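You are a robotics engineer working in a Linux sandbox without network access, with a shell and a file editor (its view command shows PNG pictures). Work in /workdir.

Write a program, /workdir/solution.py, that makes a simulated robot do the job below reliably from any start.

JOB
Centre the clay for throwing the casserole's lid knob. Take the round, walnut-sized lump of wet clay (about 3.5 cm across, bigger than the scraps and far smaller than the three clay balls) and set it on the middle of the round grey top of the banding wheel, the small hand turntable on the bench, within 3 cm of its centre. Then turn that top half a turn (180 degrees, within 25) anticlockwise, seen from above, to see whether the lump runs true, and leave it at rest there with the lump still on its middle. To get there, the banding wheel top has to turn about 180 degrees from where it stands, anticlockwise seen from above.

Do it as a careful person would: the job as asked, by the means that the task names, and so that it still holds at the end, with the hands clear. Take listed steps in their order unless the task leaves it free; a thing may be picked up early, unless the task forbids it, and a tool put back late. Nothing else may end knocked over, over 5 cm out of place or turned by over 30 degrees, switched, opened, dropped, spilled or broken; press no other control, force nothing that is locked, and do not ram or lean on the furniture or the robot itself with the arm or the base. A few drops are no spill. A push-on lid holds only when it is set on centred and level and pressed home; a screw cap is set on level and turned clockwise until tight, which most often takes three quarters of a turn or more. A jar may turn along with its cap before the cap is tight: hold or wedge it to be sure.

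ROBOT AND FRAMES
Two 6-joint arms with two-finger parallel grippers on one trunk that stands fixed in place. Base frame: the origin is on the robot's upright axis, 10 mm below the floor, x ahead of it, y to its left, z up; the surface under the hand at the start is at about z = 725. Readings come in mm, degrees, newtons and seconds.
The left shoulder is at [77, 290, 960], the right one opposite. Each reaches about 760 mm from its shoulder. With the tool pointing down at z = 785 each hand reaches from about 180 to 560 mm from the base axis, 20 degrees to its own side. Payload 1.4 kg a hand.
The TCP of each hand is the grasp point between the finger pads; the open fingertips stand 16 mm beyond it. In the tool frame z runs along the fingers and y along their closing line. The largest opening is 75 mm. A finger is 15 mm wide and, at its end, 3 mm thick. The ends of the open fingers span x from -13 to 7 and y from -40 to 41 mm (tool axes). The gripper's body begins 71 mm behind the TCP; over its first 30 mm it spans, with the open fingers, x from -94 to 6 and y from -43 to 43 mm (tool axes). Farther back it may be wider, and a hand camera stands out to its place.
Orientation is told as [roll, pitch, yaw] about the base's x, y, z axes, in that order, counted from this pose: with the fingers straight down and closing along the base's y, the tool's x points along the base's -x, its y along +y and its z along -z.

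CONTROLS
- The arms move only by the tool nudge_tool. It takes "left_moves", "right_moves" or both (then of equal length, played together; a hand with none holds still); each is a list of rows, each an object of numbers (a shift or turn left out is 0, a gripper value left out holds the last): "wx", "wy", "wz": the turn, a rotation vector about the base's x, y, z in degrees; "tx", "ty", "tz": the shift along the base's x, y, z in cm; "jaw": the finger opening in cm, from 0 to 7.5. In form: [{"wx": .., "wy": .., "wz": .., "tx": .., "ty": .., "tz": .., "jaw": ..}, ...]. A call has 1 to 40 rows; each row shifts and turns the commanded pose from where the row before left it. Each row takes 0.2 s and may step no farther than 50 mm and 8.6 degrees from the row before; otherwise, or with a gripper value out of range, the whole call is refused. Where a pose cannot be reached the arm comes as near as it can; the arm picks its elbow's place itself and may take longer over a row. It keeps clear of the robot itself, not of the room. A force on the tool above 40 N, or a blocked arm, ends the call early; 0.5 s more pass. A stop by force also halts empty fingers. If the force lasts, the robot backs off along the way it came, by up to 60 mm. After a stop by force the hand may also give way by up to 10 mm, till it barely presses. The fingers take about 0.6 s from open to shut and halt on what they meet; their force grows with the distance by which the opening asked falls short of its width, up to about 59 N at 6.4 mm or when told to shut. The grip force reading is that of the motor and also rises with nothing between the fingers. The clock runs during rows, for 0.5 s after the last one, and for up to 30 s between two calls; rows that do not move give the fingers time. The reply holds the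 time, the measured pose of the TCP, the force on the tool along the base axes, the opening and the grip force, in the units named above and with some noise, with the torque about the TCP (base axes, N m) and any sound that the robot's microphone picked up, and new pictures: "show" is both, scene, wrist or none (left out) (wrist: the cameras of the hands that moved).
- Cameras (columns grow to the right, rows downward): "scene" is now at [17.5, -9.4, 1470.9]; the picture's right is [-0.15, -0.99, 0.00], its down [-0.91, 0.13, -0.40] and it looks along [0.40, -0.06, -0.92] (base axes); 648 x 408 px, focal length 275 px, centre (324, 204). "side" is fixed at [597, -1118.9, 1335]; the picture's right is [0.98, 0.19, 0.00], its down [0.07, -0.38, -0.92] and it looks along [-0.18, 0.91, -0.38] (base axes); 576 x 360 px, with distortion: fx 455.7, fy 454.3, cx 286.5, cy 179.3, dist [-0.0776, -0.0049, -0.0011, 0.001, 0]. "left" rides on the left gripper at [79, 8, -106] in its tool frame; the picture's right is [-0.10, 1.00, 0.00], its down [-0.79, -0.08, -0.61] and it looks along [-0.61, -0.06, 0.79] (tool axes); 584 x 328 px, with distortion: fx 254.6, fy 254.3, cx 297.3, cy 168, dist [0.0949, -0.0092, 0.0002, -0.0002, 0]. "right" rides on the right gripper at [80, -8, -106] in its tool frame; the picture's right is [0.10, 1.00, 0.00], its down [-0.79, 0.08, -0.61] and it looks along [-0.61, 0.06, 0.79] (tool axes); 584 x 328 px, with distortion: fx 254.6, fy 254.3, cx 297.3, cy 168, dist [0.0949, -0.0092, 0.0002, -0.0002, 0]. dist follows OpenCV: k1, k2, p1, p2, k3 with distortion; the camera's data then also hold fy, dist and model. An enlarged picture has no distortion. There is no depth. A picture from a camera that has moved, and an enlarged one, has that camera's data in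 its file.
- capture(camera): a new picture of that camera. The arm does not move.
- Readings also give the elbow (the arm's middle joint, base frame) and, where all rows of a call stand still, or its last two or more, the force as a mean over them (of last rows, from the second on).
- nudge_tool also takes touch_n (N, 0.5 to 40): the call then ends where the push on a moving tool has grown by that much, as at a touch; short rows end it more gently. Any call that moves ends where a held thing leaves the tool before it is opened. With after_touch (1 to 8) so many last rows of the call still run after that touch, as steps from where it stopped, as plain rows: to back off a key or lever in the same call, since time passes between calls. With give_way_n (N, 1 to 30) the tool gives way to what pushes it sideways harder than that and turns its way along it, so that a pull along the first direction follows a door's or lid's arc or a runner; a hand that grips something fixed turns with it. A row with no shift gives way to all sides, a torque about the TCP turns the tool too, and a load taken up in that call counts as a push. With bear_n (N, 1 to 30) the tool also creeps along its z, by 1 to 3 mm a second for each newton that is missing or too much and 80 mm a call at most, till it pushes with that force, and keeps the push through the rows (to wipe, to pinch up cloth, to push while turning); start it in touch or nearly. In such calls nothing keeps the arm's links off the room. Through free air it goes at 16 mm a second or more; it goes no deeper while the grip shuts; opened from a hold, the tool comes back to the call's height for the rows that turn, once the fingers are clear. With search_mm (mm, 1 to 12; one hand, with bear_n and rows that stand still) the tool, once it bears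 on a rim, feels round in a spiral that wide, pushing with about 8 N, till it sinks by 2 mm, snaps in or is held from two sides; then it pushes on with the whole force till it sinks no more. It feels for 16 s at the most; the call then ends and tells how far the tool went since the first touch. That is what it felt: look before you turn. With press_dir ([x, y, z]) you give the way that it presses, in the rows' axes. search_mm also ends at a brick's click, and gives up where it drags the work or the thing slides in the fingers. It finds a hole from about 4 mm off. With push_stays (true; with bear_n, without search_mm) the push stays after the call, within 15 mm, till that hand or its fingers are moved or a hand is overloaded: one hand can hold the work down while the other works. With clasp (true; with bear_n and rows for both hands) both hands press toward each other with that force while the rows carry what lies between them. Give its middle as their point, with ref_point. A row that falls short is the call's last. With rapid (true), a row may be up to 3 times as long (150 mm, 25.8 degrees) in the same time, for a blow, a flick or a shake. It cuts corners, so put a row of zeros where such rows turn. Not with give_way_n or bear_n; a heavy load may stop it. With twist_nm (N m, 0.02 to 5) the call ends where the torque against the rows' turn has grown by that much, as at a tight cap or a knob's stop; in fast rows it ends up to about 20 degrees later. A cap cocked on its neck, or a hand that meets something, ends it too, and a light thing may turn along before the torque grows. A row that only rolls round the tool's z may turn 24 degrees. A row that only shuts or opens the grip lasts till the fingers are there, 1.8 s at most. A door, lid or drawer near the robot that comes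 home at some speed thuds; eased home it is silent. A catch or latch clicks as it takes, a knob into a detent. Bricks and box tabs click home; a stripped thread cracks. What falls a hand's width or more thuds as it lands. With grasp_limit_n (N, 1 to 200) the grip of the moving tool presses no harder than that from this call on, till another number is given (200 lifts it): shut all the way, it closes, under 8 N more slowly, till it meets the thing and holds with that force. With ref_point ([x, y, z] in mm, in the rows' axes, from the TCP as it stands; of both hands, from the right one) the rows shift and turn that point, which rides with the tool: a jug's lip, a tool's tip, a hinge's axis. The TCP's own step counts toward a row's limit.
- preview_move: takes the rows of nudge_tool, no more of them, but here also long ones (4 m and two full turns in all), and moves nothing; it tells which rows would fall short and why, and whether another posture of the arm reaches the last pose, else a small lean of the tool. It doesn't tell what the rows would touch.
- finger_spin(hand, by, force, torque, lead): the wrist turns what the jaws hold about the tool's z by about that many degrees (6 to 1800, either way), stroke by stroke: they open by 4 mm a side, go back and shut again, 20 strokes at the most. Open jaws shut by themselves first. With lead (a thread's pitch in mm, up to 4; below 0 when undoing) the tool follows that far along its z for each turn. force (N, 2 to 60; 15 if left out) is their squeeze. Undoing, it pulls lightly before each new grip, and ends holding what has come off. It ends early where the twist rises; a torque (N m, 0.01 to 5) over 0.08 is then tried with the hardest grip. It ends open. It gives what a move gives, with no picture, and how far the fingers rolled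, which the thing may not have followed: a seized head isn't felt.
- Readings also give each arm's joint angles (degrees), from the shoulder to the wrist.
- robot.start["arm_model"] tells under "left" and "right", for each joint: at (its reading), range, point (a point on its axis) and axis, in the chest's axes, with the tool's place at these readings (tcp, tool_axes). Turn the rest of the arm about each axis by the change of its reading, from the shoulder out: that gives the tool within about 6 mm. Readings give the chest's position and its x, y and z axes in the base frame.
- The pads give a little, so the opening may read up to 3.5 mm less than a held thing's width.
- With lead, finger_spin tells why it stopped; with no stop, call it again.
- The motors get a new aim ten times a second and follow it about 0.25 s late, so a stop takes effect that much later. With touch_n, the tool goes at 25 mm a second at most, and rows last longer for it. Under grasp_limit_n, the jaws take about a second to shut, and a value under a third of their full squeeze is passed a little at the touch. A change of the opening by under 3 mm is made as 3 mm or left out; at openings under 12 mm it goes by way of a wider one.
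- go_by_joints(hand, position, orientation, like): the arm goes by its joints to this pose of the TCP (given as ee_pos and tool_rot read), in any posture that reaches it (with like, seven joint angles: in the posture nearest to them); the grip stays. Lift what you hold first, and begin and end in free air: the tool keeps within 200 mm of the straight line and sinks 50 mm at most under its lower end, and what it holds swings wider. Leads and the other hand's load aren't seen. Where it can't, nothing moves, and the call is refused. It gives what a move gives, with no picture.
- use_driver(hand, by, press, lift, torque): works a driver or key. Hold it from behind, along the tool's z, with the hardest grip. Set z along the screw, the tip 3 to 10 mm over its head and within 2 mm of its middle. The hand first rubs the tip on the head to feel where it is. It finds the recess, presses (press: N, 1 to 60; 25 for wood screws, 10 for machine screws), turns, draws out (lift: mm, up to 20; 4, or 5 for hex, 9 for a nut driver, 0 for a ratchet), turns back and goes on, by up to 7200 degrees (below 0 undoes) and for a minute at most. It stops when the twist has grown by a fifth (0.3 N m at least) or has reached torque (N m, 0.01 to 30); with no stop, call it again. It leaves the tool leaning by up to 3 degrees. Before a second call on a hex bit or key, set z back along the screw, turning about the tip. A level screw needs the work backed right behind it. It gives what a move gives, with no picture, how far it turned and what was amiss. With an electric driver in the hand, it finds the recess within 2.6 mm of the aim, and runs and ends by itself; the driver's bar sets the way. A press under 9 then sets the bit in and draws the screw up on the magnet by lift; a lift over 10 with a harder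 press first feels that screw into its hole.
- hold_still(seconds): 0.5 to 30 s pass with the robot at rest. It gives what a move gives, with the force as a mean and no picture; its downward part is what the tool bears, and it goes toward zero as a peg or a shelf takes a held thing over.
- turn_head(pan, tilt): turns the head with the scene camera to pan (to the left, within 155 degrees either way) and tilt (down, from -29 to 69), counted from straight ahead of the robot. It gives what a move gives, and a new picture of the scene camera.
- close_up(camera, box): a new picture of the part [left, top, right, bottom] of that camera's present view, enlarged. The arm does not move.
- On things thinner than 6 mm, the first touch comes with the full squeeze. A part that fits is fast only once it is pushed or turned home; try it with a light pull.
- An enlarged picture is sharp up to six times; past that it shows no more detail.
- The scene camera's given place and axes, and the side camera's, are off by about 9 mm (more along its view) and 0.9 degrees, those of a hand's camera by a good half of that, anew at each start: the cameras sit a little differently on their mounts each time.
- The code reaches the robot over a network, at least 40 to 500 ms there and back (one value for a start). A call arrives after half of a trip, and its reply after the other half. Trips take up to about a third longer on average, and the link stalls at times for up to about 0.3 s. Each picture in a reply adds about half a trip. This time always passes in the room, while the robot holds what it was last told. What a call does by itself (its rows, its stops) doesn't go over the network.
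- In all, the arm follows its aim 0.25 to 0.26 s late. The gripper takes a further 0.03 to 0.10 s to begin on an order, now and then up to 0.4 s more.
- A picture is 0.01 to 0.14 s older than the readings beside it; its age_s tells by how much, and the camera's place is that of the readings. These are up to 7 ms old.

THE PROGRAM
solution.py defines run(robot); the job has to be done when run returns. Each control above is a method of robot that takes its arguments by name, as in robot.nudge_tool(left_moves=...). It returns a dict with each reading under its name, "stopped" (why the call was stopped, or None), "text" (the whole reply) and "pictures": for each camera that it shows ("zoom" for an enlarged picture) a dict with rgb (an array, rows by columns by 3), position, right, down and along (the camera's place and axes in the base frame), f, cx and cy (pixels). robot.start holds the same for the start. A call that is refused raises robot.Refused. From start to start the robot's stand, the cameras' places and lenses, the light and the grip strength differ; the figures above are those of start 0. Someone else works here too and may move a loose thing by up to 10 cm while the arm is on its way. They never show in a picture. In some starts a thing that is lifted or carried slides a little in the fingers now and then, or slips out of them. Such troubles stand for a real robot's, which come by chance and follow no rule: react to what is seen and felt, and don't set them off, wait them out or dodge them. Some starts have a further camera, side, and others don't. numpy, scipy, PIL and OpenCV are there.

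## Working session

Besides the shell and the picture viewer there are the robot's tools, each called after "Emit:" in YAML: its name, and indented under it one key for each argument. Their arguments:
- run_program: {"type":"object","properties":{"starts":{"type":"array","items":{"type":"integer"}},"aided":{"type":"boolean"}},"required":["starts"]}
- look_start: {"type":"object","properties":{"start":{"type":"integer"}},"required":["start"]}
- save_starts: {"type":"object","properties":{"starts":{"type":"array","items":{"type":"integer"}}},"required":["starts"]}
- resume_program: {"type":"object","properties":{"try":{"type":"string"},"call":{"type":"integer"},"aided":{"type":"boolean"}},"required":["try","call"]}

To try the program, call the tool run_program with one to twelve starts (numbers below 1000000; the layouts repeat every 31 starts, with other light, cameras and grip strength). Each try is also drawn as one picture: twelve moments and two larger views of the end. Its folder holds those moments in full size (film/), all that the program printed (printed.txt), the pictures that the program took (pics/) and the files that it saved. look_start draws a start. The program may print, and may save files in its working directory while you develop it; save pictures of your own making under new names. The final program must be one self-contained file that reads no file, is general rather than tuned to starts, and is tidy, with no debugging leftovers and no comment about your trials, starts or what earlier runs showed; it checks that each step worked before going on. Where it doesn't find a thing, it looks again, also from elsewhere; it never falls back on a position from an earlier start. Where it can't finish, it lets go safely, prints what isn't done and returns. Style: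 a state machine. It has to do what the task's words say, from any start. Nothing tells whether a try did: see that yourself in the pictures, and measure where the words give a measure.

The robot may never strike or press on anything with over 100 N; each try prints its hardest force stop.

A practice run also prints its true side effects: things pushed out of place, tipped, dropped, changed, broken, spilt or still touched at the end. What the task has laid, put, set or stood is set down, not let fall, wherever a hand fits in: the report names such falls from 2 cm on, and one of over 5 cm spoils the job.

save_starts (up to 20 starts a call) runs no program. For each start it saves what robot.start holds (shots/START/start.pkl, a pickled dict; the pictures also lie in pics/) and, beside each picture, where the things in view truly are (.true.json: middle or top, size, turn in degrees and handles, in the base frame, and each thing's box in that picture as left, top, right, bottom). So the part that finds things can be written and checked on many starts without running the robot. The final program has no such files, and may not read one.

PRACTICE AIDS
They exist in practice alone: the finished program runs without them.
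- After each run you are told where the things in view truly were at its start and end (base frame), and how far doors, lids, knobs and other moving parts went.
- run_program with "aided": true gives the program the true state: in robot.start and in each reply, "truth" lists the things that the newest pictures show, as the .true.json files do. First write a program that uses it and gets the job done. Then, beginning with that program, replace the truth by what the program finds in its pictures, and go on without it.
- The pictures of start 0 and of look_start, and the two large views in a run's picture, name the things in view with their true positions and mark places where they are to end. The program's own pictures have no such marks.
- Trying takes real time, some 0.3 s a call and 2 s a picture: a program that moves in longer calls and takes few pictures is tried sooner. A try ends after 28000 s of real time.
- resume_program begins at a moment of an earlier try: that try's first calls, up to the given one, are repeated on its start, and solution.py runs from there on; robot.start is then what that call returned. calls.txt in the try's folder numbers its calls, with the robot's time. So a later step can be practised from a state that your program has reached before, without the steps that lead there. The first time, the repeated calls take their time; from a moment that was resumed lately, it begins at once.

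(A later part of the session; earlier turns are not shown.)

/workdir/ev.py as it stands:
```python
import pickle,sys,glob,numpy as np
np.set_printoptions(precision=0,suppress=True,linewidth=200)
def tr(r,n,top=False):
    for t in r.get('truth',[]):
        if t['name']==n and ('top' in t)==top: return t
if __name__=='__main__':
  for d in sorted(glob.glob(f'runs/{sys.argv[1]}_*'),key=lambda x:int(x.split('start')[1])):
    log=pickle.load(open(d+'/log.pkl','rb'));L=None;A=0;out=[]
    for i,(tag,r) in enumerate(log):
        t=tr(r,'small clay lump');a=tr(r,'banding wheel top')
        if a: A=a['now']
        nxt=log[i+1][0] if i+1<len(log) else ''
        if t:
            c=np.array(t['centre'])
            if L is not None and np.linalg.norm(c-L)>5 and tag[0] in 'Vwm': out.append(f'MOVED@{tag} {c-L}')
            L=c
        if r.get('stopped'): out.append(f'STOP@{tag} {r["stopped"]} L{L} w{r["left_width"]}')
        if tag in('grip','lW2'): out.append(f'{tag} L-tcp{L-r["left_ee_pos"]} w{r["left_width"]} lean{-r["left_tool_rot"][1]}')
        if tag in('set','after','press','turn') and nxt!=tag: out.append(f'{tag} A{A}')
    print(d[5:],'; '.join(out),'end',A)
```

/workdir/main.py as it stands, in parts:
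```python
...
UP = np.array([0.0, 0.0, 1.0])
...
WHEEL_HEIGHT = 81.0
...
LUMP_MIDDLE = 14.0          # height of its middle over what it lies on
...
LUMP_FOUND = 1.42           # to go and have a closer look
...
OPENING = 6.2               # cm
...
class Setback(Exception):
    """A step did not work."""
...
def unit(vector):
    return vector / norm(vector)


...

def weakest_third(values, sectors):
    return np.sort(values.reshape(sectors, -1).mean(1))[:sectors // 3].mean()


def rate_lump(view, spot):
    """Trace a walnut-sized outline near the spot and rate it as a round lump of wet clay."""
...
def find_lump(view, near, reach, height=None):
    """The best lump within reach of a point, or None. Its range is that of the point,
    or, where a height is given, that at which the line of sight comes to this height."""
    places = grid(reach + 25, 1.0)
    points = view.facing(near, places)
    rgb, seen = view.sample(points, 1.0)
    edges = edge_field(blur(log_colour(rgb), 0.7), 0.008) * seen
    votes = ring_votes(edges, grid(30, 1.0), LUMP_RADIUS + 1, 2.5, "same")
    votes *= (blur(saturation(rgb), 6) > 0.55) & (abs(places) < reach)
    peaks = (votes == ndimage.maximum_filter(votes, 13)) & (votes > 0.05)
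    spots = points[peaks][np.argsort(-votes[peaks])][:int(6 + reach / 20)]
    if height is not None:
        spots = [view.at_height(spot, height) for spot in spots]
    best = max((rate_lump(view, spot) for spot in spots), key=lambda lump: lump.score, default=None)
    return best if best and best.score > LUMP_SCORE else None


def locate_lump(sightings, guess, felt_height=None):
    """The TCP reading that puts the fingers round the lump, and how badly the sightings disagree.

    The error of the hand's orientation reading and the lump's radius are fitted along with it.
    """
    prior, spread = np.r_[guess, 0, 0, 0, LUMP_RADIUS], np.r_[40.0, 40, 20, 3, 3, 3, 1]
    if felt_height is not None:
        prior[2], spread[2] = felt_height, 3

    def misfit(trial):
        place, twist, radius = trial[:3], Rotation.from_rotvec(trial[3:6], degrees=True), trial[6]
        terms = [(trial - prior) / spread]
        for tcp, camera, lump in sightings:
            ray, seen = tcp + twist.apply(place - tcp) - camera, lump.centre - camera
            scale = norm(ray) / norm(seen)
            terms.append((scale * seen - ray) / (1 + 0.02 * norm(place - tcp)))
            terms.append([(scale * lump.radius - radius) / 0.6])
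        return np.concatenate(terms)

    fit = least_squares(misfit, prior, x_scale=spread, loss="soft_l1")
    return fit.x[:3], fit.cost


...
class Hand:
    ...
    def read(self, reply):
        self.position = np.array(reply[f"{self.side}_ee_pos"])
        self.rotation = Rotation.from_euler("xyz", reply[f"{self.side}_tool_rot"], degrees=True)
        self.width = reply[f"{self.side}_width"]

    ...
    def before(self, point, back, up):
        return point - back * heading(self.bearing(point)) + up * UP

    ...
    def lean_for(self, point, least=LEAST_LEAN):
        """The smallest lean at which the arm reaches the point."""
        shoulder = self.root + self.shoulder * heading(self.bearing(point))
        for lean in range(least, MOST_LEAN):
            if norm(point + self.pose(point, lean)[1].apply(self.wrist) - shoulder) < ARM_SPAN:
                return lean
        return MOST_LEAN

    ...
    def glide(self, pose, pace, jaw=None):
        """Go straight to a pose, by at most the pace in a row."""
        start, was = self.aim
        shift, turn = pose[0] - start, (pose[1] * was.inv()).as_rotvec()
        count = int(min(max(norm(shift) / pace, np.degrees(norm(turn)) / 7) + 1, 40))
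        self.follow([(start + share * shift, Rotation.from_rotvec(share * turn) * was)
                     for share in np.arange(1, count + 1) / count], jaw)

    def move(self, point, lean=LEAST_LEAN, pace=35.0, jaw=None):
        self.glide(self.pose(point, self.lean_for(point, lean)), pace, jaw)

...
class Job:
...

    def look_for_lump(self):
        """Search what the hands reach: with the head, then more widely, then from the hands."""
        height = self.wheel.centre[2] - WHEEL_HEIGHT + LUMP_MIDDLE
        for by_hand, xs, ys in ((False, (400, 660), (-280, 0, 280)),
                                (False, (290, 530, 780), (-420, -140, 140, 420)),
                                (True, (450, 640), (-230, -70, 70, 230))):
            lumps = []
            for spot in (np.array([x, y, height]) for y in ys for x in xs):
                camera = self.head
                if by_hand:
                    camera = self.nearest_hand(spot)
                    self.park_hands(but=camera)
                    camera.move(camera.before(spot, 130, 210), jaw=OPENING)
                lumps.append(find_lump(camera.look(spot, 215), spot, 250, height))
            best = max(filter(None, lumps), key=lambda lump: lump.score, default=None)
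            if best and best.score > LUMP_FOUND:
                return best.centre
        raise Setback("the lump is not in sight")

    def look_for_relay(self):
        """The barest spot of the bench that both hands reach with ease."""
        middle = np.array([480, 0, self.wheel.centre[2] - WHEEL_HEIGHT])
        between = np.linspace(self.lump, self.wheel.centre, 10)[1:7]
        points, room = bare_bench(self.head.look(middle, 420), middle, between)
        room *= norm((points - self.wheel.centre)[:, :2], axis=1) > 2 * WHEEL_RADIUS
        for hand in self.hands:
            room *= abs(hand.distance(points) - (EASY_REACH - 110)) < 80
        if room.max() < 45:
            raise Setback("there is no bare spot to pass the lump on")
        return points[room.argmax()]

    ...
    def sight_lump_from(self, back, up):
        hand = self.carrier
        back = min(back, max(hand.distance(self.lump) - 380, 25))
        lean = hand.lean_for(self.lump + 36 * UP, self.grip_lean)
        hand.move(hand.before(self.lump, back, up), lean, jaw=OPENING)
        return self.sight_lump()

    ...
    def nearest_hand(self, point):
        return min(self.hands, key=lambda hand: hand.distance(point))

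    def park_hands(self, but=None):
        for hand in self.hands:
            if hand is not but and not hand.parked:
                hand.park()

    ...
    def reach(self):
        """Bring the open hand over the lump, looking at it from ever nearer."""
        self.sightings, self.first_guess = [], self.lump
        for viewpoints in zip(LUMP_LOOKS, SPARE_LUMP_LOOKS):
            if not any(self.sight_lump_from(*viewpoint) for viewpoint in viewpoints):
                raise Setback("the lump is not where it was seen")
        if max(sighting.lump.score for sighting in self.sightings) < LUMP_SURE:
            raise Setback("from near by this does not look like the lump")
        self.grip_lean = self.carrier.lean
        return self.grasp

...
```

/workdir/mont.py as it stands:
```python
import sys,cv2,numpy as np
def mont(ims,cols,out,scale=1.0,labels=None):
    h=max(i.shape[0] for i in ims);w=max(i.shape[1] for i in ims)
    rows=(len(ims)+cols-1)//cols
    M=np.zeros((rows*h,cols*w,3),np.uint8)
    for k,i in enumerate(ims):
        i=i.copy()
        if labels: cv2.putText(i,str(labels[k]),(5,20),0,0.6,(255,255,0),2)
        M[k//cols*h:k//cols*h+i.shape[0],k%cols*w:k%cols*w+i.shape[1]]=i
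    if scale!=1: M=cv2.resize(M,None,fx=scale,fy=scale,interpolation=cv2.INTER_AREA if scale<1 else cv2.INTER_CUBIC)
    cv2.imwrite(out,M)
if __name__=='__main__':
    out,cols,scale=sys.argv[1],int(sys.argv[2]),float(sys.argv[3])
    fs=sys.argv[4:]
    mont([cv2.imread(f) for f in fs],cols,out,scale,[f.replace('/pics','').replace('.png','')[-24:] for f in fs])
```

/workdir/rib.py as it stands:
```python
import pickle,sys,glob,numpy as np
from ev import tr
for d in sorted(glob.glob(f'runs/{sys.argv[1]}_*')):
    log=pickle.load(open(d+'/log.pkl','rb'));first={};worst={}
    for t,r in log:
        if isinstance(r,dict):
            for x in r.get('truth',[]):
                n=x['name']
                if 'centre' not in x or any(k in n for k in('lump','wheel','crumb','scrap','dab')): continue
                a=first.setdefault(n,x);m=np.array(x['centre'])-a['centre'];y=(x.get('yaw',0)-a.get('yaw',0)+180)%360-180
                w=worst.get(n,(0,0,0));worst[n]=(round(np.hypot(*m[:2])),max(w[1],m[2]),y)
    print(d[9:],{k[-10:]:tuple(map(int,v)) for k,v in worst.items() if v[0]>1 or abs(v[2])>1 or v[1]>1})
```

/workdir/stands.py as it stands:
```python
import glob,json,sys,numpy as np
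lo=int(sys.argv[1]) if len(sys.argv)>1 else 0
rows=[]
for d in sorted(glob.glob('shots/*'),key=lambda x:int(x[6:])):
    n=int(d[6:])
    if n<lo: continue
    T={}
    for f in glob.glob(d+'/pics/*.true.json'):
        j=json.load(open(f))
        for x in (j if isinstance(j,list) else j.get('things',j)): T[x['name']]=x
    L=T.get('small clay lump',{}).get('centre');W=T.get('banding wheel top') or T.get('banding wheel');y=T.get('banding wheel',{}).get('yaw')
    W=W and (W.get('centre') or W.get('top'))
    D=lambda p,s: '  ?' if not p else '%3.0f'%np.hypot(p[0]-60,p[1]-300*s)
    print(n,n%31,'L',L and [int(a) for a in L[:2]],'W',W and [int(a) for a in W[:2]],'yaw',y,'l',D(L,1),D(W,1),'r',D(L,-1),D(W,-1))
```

Emit:
save_starts:
  starts: [2035,2066,2097,2128,2159,2190,2023,2054,2085,2036,2067,2098,2045,2076,2107,2018,2049,2026,2057,2021]

```text
shots/2035: start.pkl, pics/000_scene.true.json, pics/000_right.true.json, pics/000_left.true.json, pics/000_side.true.json
shots/2066: start.pkl, pics/000_scene.true.json, pics/000_right.true.json, pics/000_left.true.json, pics/000_side.true.json
shots/2097: start.pkl, pics/000_scene.true.json, pics/000_right.true.json, pics/000_left.true.json, pics/000_side.true.json
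shots/2128: start.pkl, pics/000_scene.true.json, pics/000_right.true.json, pics/000_left.true.json, pics/000_side.true.json
shots/2159: start.pkl, pics/000_scene.true.json, pics/000_right.true.json, pics/000_left.true.json, pics/000_side.true.json
shots/2190: start.pkl, pics/000_scene.true.json, pics/000_right.true.json, pics/000_left.true.json, pics/000_side.true.json
shots/2023: start.pkl, pics/000_scene.true.json, pics/000_right.true.json, pics/000_left.true.json, pics/000_side.true.json
shots/2054: start.pkl, pics/000_scene.true.json, pics/000_right.true.json, pics/000_left.true.json, pics/000_side.true.json
shots/2085: start.pkl, pics/000_scene.true.json, pics/000_right.true.json, pics/000_left.true.json, pics/000_side.true.json
shots/2036: start.pkl, pics/000_scene.true.json, pics/000_right.true.json, pics/000_left.true.json, pics/000_side.true.json
shots/2067: start.pkl, pics/000_scene.true.json, pics/000_right.true.json, pics/000_left.true.json, pics/000_side.true.json
shots/2098: start.pkl, pics/000_scene.true.json, pics/000_right.true.json, pics/000_left.true.json, pics/000_side.true.json
shots/2045: start.pkl, pics/000_scene.true.json, pics/000_right.true.json, pics/000_left.true.json, pics/000_side.true.json
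shots/2076: start.pkl, pics/000_scene.true.json, pics/000_right.true.json, pics/000_left.true.json, pics/000_side.true.json
shots/2107: start.pkl, pics/000_scene.true.json, pics/000_right.true.json, pics/000_left.true.json, pics/000_side.true.json
shots/2018: start.pkl, pics/000_scene.true.json, pics/000_right.true.json, pics/000_left.true.json, pics/000_side.true.json
shots/2049: start.pkl, pics/000_scene.true.json, pics/000_right.true.json, pics/000_left.true.json, pics/000_side.true.json
shots/2026: start.pkl, pics/000_scene.true.json, pics/000_right.true.json, pics/000_left.true.json, pics/000_side.true.json
shots/2057: start.pkl, pics/000_scene.true.json, pics/000_right.true.json, pics/000_left.true.json, pics/000_side.true.json
shots/2021: start.pkl, pics/000_scene.true.json, pics/000_right.true.json, pics/000_left.true.json, pics/000_side.true.json
```

Emit:
save_starts:
  starts: [2015,2016,2017,2019,2020,2022,2024,2025,2027,2028,2029,2030,2031,2032,2033,2034,2037,2038,2039,2040]

```text
shots/2015: start.pkl, pics/000_scene.true.json, pics/000_right.true.json, pics/000_left.true.json, pics/000_side.true.json
shots/2016: start.pkl, pics/000_scene.true.json, pics/000_right.true.json, pics/000_left.true.json, pics/000_side.true.json
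shots/2017: start.pkl, pics/000_scene.true.json, pics/000_right.true.json, pics/000_left.true.json, pics/000_side.true.json
shots/2019: start.pkl, pics/000_scene.true.json, pics/000_right.true.json, pics/000_left.true.json, pics/000_side.true.json
shots/2020: start.pkl, pics/000_scene.true.json, pics/000_right.true.json, pics/000_left.true.json, pics/000_side.true.json
shots/2022: start.pkl, pics/000_scene.true.json, pics/000_right.true.json, pics/000_left.true.json, pics/000_side.true.json
shots/2024: start.pkl, pics/000_scene.true.json, pics/000_right.true.json, pics/000_left.true.json, pics/000_side.true.json
shots/2025: start.pkl, pics/000_scene.true.json, pics/000_right.true.json, pics/000_left.true.json, pics/000_side.true.json
shots/2027: start.pkl, pics/000_scene.true.json, pics/000_right.true.json, pics/000_left.true.json, pics/000_side.true.json
shots/2028: start.pkl, pics/000_scene.true.json, pics/000_right.true.json, pics/000_left.true.json, pics/000_side.true.json
shots/2029: start.pkl, pics/000_scene.true.json, pics/000_right.true.json, pics/000_left.true.json, pics/000_side.true.json
shots/2030: start.pkl, pics/000_scene.true.json, pics/000_right.true.json, pics/000_left.true.json, pics/000_side.true.json
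shots/2031: start.pkl, pics/000_scene.true.json, pics/000_right.true.json, pics/000_left.true.json, pics/000_side.true.json
shots/2032: start.pkl, pics/000_scene.true.json, pics/000_right.true.json, pics/000_left.true.json, pics/000_side.true.json
shots/2033: start.pkl, pics/000_scene.true.json, pics/000_right.true.json, pics/000_left.true.json, pics/000_side.true.json
shots/2034: start.pkl, pics/000_scene.true.json, pics/000_right.true.json, pics/000_left.true.json, pics/000_side.true.json
shots/2037: start.pkl, pics/000_scene.true.json, pics/000_right.true.json, pics/000_left.true.json, pics/000_side.true.json
shots/2038: start.pkl, pics/000_scene.true.json, pics/000_right.true.json, pics/000_left.true.json, pics/000_side.true.json
shots/2039: start.pkl, pics/000_scene.true.json, pics/000_right.true.json, pics/000_left.true.json, pics/000_side.true.json
shots/2040: start.pkl, pics/000_scene.true.json, pics/000_right.true.json, pics/000_left.true.json, pics/000_side.true.json
```

```bash
cd /workdir && python stands.py 2000 | grep -v 'yaw 1[67]'; python mont.py v/a.png 2 1 $(ls runs/020_start1012/pics/*_scene.png | sed -n 2p) $(ls runs/020_start1013/pics/*_scene.png | sed -n 2p)
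```

```text
(no output)
```

View /workdir/v/a.png

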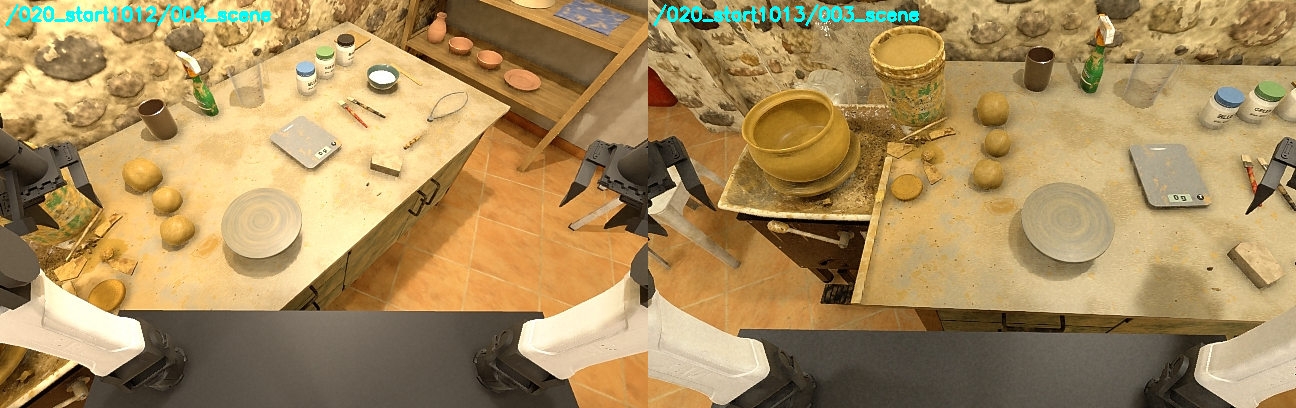

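```bash
cd /workdir && python - <<'E'
s=open('main.py').read()
def rep(a,b):
    global s
    assert s.count(a)==1,a
    s=s.replace(a,b)
a=s.index('    def look_for_lump');b=s.index('    def look_for_relay')
s=s[:a]+'''    def look_past_arm(self, spot, reach):
        hand = self.nearest_hand(spot)
        hand.glide(hand.first_pose, 42.0)
        return self.head.look(spot, reach)

    def look_from_hand(self, spot, reach):
        hand = self.nearest_hand(spot)
        self.park_hands(but=hand)
        hand.move(hand.before(spot, 140, 245), jaw=OPENING)
        return hand.look(spot, reach)

    def look_for_lump(self):
        """Search what the hands reach: ahead, more widely, behind the arms, then from the hands."""
        height = self.wheel.centre[2] - WHEEL_HEIGHT + LUMP_MIDDLE
        for look, xs, ys in ((self.head.look, (400, 660), (-280, 0, 280)),
                             (self.head.look, (290, 530, 780), (-540, -180, 180, 540)),
                             (self.look_past_arm, (240, 500), (-720, 720)),
                             (self.look_from_hand, (450, 640), (-230, -70, 70, 230))):
            spots = [np.array([x, y, height]) for y in ys for x in xs]
            best = best_of(find_lump(look(spot, 215), spot, 250, height) for spot in spots)
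            if best and best.score > LUMP_FOUND:
                return best.centre
        raise Setback("the lump is not in sight")

'''+s[b:]
rep('''    best = max((rate_lump(view, spot) for spot in spots), key=lambda lump: lump.score, default=None)
''','''    best = best_of(rate_lump(view, spot) for spot in spots)
''')
rep('''def weakest_third(values, sectors):''','''def best_of(lumps):
    return max(filter(None, lumps), key=lambda lump: lump.score, default=None)


def weakest_third(values, sectors):''')
rep('''        lean = hand.lean_for(self.lump + 36 * UP, self.grip_lean)
        hand.move(hand.before(self.lump, back, up), lean, jaw=OPENING)
''','''        hand.move(hand.before(self.lump, back, up), self.grip_lean, jaw=OPENING)
''')
rep("self.grip_lean = self.carrier.lean\n","self.grip_lean = self.carrier.lean_for(self.lump + 36 * UP, self.grip_lean)\n")
rep('''            terms.append([(scale * lump.radius - radius) / 0.6])
''','''            squat = np.interp(-unit(seen)[2], [0.2, 0.48], [0.88, 1])
            terms.append([(scale * lump.radius - squat * radius) / 0.6])
''')
rep('''    The error of the hand's orientation reading and the lump's radius are fitted along with it.
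''','''    The error of the hand's orientation reading and the lump's radius are fitted along with it.
    The lump is squat, so it looks smaller from low down.
''')
open('main.py','w').write(s)
E
python -c "import main"; cat main.py dbg.py > solution.py
```

```text
(no output)
```

Emit:
run_program:
  starts: [1000,1012,2023,2054,2036,2045]
  aided: true

```text
start 1000: the program ran to its end; ended at 153 s after 125 calls; force stops 0; side effects: none; picture: runs/023_start1000/film.png
truly, at the start (base frame, mm): small clay lump middle [705.0, 196.0, 731.0]; banding wheel top [440.0, -163.0, 798.0], turned 167.0 degrees; banding wheel top middle [440.0, -163.0, 789.0], turned to -0.0 degrees (shut 0.0, open 360.0); banding wheel middle [440.0, -163.0, 742.0], turned 167.0 degrees; middle-sized clay ball middle [623.0, 17.0, 748.0]; muddy round sponge middle [592.0, 247.0, 728.0]; wet clay dab middle [563.0, 319.0, 730.0]; top bench drawer middle [450.0, -97.0, 576.0], slid to 0.0 (shut 0.0, open 360.0)
truly, at the end (base frame, mm): small clay lump middle [442.0, -170.0, 812.0]; banding wheel top [440.0, -163.0, 798.0], turned -14.0 degrees; banding wheel top middle [440.0, -163.0, 789.0], turned to 179.7 degrees (shut 0.0, open 360.0); dry clay scrap middle [340.0, -508.0, 722.0], turned -93.0 degrees; plaster block middle [345.0, -610.0, 734.0], turned -93.0 degrees; kitchen scale tare button middle [536.0, -551.0, 736.0], slid to -0.0 (shut 0.0, open 2.0); wet clay dab middle [563.0, 319.0, 730.0]; muddy loop tool middle [344.0, -783.0, 724.0], turned -93.0 degrees; kitchen scale middle [621.0, -495.0, 726.0], turned -89.0 degrees; banding wheel middle [440.0, -163.0, 742.0], turned 167.0 degrees
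truly, parts that move: banding wheel top turns from 0 (shut) to 360 (open) degrees: -0 at the start, -0 to 179.7 on the way, 179.7 at the end; top bench drawer slides from 0 (shut) to 360 (open) mm: 0 at the start, 0 to 0 on the way, 0 at the end; kitchen scale tare button slides from 0 (shut) to 2 (open) mm: -0 at the start, -0 to -0 on the way, -0 at the end; middle bench drawer slides from 0 (shut) to 360 (open) mm: 0 at the start, 0 to 0 on the way, 0 at the end
The lump is 5 mm off the middle, the top at 179 degrees.
Done.

start 1012: the program ran to its end; ended at 216 s after 140 calls; force stops 0; side effects: none; picture: runs/023_start1012/film.png
truly, at the start (base frame, mm): small clay lump middle [342.0, 624.0, 719.0]; banding wheel top [414.0, 183.0, 786.0], turned -148.0 degrees; banding wheel top middle [414.0, 183.0, 778.0], turned to -0.0 degrees (shut 0.0, open 360.0); middle-sized clay ball middle [413.0, 440.0, 737.0]; banding wheel middle [414.0, 183.0, 731.0], turned -148.0 degrees; small clay ball middle [517.0, 500.0, 734.0]; pointed wooden rib middle [314.0, 571.0, 709.0], turned -48.0 degrees; muddy round sponge middle [227.0, 578.0, 717.0]; wet clay dab middle [155.0, 608.0, 718.0]; dry clay scrap middle [554.0, -163.0, 708.0], turned -48.0 degrees; dry clay scrap middle [591.0, -130.0, 711.0], turned -48.0 degrees; dry clay scrap middle [373.0, 681.0, 710.0], turned -24.0 degrees; dry clay scrap middle [354.0, 685.0, 712.0], turned 52.0 degrees; long wooden rib middle [439.0, 664.0, 710.0], turned -48.0 degrees; wet clay scrap middle [389.0, 688.0, 713.0]; wet clay scrap middle [369.0, 704.0, 715.0]
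truly, at the end (base frame, mm): small clay lump middle [416.0, 176.0, 800.0]; banding wheel top [414.0, 183.0, 786.0], turned 30.0 degrees; banding wheel top middle [414.0, 183.0, 778.0], turned to 177.4 degrees (shut 0.0, open 360.0); middle-sized clay ball middle [413.0, 440.0, 737.0]; pointed wooden rib middle [314.0, 571.0, 709.0], turned -47.0 degrees; muddy round sponge middle [227.0, 578.0, 717.0]; small clay ball middle [517.0, 500.0, 734.0]; wet clay dab middle [155.0, 608.0, 718.0]; dry clay scrap middle [354.0, 685.0, 712.0], turned 52.0 degrees; dry clay scrap middle [373.0, 681.0, 710.0], turned -24.0 degrees; wet clay scrap middle [389.0, 688.0, 713.0]; wet clay scrap middle [369.0, 704.0, 715.0]; long wooden rib middle [439.0, 664.0, 710.0], turned -48.0 degrees; square wooden rib middle [301.0, 709.0, 708.0], turned -48.0 degrees; wet clay scrap middle [342.0, 716.0, 710.0]; dry clay scrap middle [356.0, 719.0, 710.0], turned -57.0 degrees
truly, parts that move: banding wheel top turns from 0 (shut) to 360 (open) degrees: -0 at the start, -3.4 to 177.4 on the way, 177.4 at the end; top bench drawer slides from 0 (shut) to 360 (open) mm: 0 at the start, 0 to 0 on the way, 0 at the end; kitchen scale tare button slides from 0 (shut) to 2 (open) mm: -0 at the start, -0 to -0 on the way, -0 at the end; middle bench drawer slides from 0 (shut) to 360 (open) mm: 0 at the start, 0 to 0 on the way, 0 at the end
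The lump is 6 mm off the middle, the top at 178 degrees.
Done.

start 2023: the program ran to its end; ended at 126 s after 106 calls; force stops 0; side effects: none; picture: runs/023_start2023/film.png
truly, at the start (base frame, mm): small clay lump middle [705.0, 196.0, 724.0]; banding wheel top [440.0, -163.0, 791.0], turned 167.0 degrees; banding wheel top middle [440.0, -163.0, 783.0], turned to -0.0 degrees (shut 0.0, open 360.0); banding wheel middle [440.0, -163.0, 735.0], turned 167.0 degrees; muddy round sponge middle [592.0, 247.0, 722.0]; wet clay dab middle [563.0, 319.0, 723.0]; middle-sized clay ball middle [623.0, 17.0, 741.0]; pointed wooden rib middle [649.0, 179.0, 713.0], turned -93.0 degrees
truly, at the end (base frame, mm): small clay lump middle [442.0, -162.0, 805.0]; banding wheel top [440.0, -163.0, 791.0], turned -16.0 degrees; banding wheel top middle [440.0, -163.0, 783.0], turned to 177.3 degrees (shut 0.0, open 360.0); dry clay scrap middle [340.0, -508.0, 716.0], turned -93.0 degrees; dry clay scrap middle [290.0, -505.0, 712.0], turned -93.0 degrees; plaster block middle [345.0, -610.0, 727.0], turned -93.0 degrees; kitchen scale tare button middle [536.0, -550.0, 729.0], slid to -0.0 (shut 0.0, open 2.0); muddy loop tool middle [344.0, -783.0, 718.0], turned -93.0 degrees; wet clay dab middle [563.0, 319.0, 723.0]; kitchen scale middle [621.0, -494.0, 719.0], turned -89.0 degrees; banding wheel middle [440.0, -163.0, 735.0], turned 167.0 degrees
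truly, parts that move: banding wheel top turns from 0 (shut) to 360 (open) degrees: -0 at the start, -0 to 177.3 on the way, 177.3 at the end; kitchen scale tare button slides from 0 (shut) to 2 (open) mm: -0 at the start, -0 to -0 on the way, -0 at the end; top bench drawer slides from 0 (shut) to 360 (open) mm: 0 at the start, 0 to 0 on the way, 0 at the end; middle bench drawer slides from 0 (shut) to 360 (open) mm: 0 at the start, 0 to 0 on the way, 0 at the end
The lump is 4 mm off the middle, the top at 177 degrees.
Done.

start 2054: the program ran to its end; ended at 125 s after 106 calls; force stops 0; side effects: none; picture: runs/023_start2054/film.png
truly, at the start (base frame, mm): small clay lump middle [705.0, 196.0, 723.0]; banding wheel top [440.0, -163.0, 790.0], turned 167.0 degrees; banding wheel top middle [440.0, -163.0, 782.0], turned to -0.0 degrees (shut 0.0, open 360.0); banding wheel middle [440.0, -163.0, 734.0], turned 167.0 degrees; muddy round sponge middle [592.0, 247.0, 721.0]; wet clay dab middle [563.0, 319.0, 722.0]; middle-sized clay ball middle [623.0, 17.0, 740.0]; pointed wooden rib middle [649.0, 179.0, 712.0], turned -93.0 degrees
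truly, at the end (base frame, mm): small clay lump middle [442.0, -161.0, 804.0]; banding wheel top [440.0, -163.0, 790.0], turned -15.0 degrees; banding wheel top middle [440.0, -163.0, 782.0], turned to 178.5 degrees (shut 0.0, open 360.0); dry clay scrap middle [340.0, -508.0, 715.0], turned -93.0 degrees; dry clay scrap middle [290.0, -505.0, 711.0], turned -93.0 degrees; plaster block middle [345.0, -610.0, 726.0], turned -93.0 degrees; kitchen scale tare button middle [536.0, -551.0, 728.0], slid to -0.0 (shut 0.0, open 2.0); muddy loop tool middle [344.0, -783.0, 717.0], turned -93.0 degrees; wet clay dab middle [563.0, 319.0, 722.0]; kitchen scale middle [621.0, -495.0, 718.0], turned -89.0 degrees
truly, parts that move: banding wheel top turns from 0 (shut) to 360 (open) degrees: -0 at the start, -0 to 178.5 on the way, 178.5 at the end; kitchen scale tare button slides from 0 (shut) to 2 (open) mm: -0 at the start, -0 to -0 on the way, -0 at the end; top bench drawer slides from 0 (shut) to 360 (open) mm: 0 at the start, 0 to 0 on the way, 0 at the end; middle bench drawer slides from 0 (shut) to 360 (open) mm: 0 at the start, 0 to 0 on the way, 0 at the end
The lump is 5 mm off the middle, the top at 179 degrees.
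Done.

start 2036: the program ran to its end; ended at 142 s after 113 calls; force stops 0; side effects: none; picture: runs/023_start2036/film.png
truly, at the start (base frame, mm): small clay lump middle [692.0, 157.0, 719.0]; banding wheel top [437.0, -210.0, 786.0], turned 168.0 degrees; banding wheel top middle [437.0, -210.0, 778.0], turned to -0.0 degrees (shut 0.0, open 360.0); banding wheel middle [437.0, -210.0, 731.0], turned 168.0 degrees; muddy round sponge middle [577.0, 204.0, 717.0]; middle-sized clay ball middle [615.0, -25.0, 737.0]; wet clay dab middle [547.0, 275.0, 718.0]; top bench drawer middle [445.0, -144.0, 565.0], slid to 0.0 (shut 0.0, open 360.0); pointed wooden rib middle [636.0, 138.0, 709.0], turned -92.0 degrees; small clay ball middle [732.0, -54.0, 734.0]
truly, at the end (base frame, mm): small clay lump middle [432.0, -218.0, 800.0]; banding wheel top [437.0, -210.0, 786.0], turned -14.0 degrees; banding wheel top middle [437.0, -210.0, 778.0], turned to 177.3 degrees (shut 0.0, open 360.0); dry clay scrap middle [296.0, -556.0, 708.0], turned -92.0 degrees; dry clay scrap middle [346.0, -557.0, 711.0], turned -92.0 degrees; plaster block middle [354.0, -659.0, 723.0], turned -92.0 degrees; banding wheel middle [437.0, -210.0, 731.0], turned 168.0 degrees; wet clay dab middle [547.0, 275.0, 718.0]; kitchen scale middle [627.0, -536.0, 715.0], turned -88.0 degrees
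truly, parts that move: banding wheel top turns from 0 (shut) to 360 (open) degrees: -0 at the start, -0 to 177.3 on the way, 177.3 at the end; top bench drawer slides from 0 (shut) to 360 (open) mm: 0 at the start, 0 to 0 on the way, 0 at the end; kitchen scale tare button slides from 0 (shut) to 2 (open) mm: -0 at the start, -0 to -0 on the way, -0 at the end; middle bench drawer slides from 0 (shut) to 360 (open) mm: 0 at the start, 0 to 0 on the way, 0 at the end
The lump is 9 mm off the middle, the top at 177 degrees.
Done.

start 2045: the program ran to its end; ended at 129 s after 89 calls; force stops 0; side effects: none; picture: runs/023_start2045/film.png
truly, at the start (base frame, mm): small clay lump middle [697.0, 193.0, 739.0]; banding wheel top [433.0, -167.0, 806.0], turned 167.0 degrees; banding wheel top middle [433.0, -167.0, 797.0], turned to -0.0 degrees (shut 0.0, open 360.0); banding wheel middle [433.0, -167.0, 750.0], turned 167.0 degrees; wet clay dab middle [555.0, 315.0, 738.0]; muddy round sponge middle [584.0, 243.0, 736.0]; pointed wooden rib middle [640.0, 176.0, 728.0], turned -93.0 degrees; middle-sized clay ball middle [615.0, 14.0, 756.0]; top bench drawer middle [442.0, -101.0, 584.0], slid to 0.0 (shut 0.0, open 360.0); dry clay scrap middle [333.0, -512.0, 730.0], turned -93.0 degrees
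truly, at the end (base frame, mm): small clay lump middle [438.0, -164.0, 819.0]; banding wheel top [433.0, -167.0, 806.0], turned -15.0 degrees; banding wheel top middle [433.0, -167.0, 797.0], turned to 177.7 degrees (shut 0.0, open 360.0); dry clay scrap middle [333.0, -512.0, 730.0], turned -93.0 degrees; dry clay scrap middle [284.0, -509.0, 727.0], turned -93.0 degrees; plaster block middle [339.0, -614.0, 742.0], turned -93.0 degrees; kitchen scale tare button middle [530.0, -554.0, 744.0], slid to -0.0 (shut 0.0, open 2.0); wet clay dab middle [555.0, 315.0, 738.0]; muddy loop tool middle [338.0, -787.0, 732.0], turned -93.0 degrees; kitchen scale middle [615.0, -498.0, 734.0], turned -89.0 degrees; banding wheel middle [433.0, -167.0, 750.0], turned 167.0 degrees; muddy round sponge middle [584.0, 243.0, 736.0]
truly, parts that move: banding wheel top turns from 0 (shut) to 360 (open) degrees: -0 at the start, -0 to 177.7 on the way, 177.7 at the end; top bench drawer slides from 0 (shut) to 360 (open) mm: 0 at the start, 0 to 0 on the way, 0 at the end; kitchen scale tare button slides from 0 (shut) to 2 (open) mm: -0 at the start, -0 to -0 on the way, -0 at the end; middle bench drawer slides from 0 (shut) to 360 (open) mm: 0 at the start, 0 to 0 on the way, 0 at the end
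The lump is 7 mm off the middle, the top at 178 degrees.
Done.
```

```bash
cd /workdir && R=$(ls runs | tail -1 | cut -c1-3); echo $R; python sm.py $R | sed 's/|TURN.*//' | cut -c1-600; python rib.py $R
```

```text
023
start1000 |SURV W0.66 L1.71 L1.69 |REAC L1.68 L1.88 L1.98 |GRAS lrest(-6,3,-2)ln45 L1.59 miss(-1,-6,-3)c1 lrest(-7,4,-4)ln45 L1.51 miss(5,-6,-1)c2 w33 |CARR W0.36 |SET_ lrest(3,4,1)ln45 |SURV W0.65 2° L2.35 
start1012 |SURV W0.64 L1.75 |REAC L1.69 L1.92 L2.08 |GRAS lrest(-8,-2,-10)ln22 L1.76 miss(14,2,-2)c1 lrest(-7,-2,-3)ln23 L1.99 miss(7,2,-3)c2 w34 |CARR W0.44 |SET_ lrest(12,2,0)ln24 |SURV W0.60 357° L2.38 
start2023 |SURV W0.58 L1.61 L1.59 |REAC L1.71 L1.80 L1.93 |GRAS lrest(-8,-1,-2)ln43 L1.66 miss(5,-2,-3)c2 w33 |CARR W0.44 |SET_ lrest(5,-0,2)ln44 |SURV W0.53 0° L2.37 
start2036 |SURV W0.61 L1.76 L1.72 |REAC L1.76 L1.93 L1.85 |GRAS lrest(-6,2,4)ln46 L1.62 miss(-1,-2,-11)c3 lrest(-6,2,4)ln46 L1.75 miss(2,-1,-10)c4 w30 |CARR W0.31 |SET_ lrest(7,3,12)ln47 |SURV W0.58 0° L2.20 
start2045 |SURV W0.64 L1.76 L1.75 |REAC L1.74 L1.92 L2.06 |GRAS lrest(-13,2,9)ln43 L1.86 miss(13,-3,-14)c4 w33 |CARR W0.33 |SET_ lrest(7,3,20)ln46 |SURV W0.63 0° L2.40 
start2054 |SURV W0.58 L1.75 L1.69 |REAC L1.58 L1.88 L2.06 |GRAS lrest(-9,0,-5)ln46 L1.51 miss(3,-3,-3)c1 w33 |CARR W0.35 |SET_ lrest(5,2,9)ln47 |SURV W0.57 0° L2.33 
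start1000 {}
start1012 {}
start2023 {}
start2036 {'und sponge': (2, 0, 0)}
start2045 {}
start2054 {}
```

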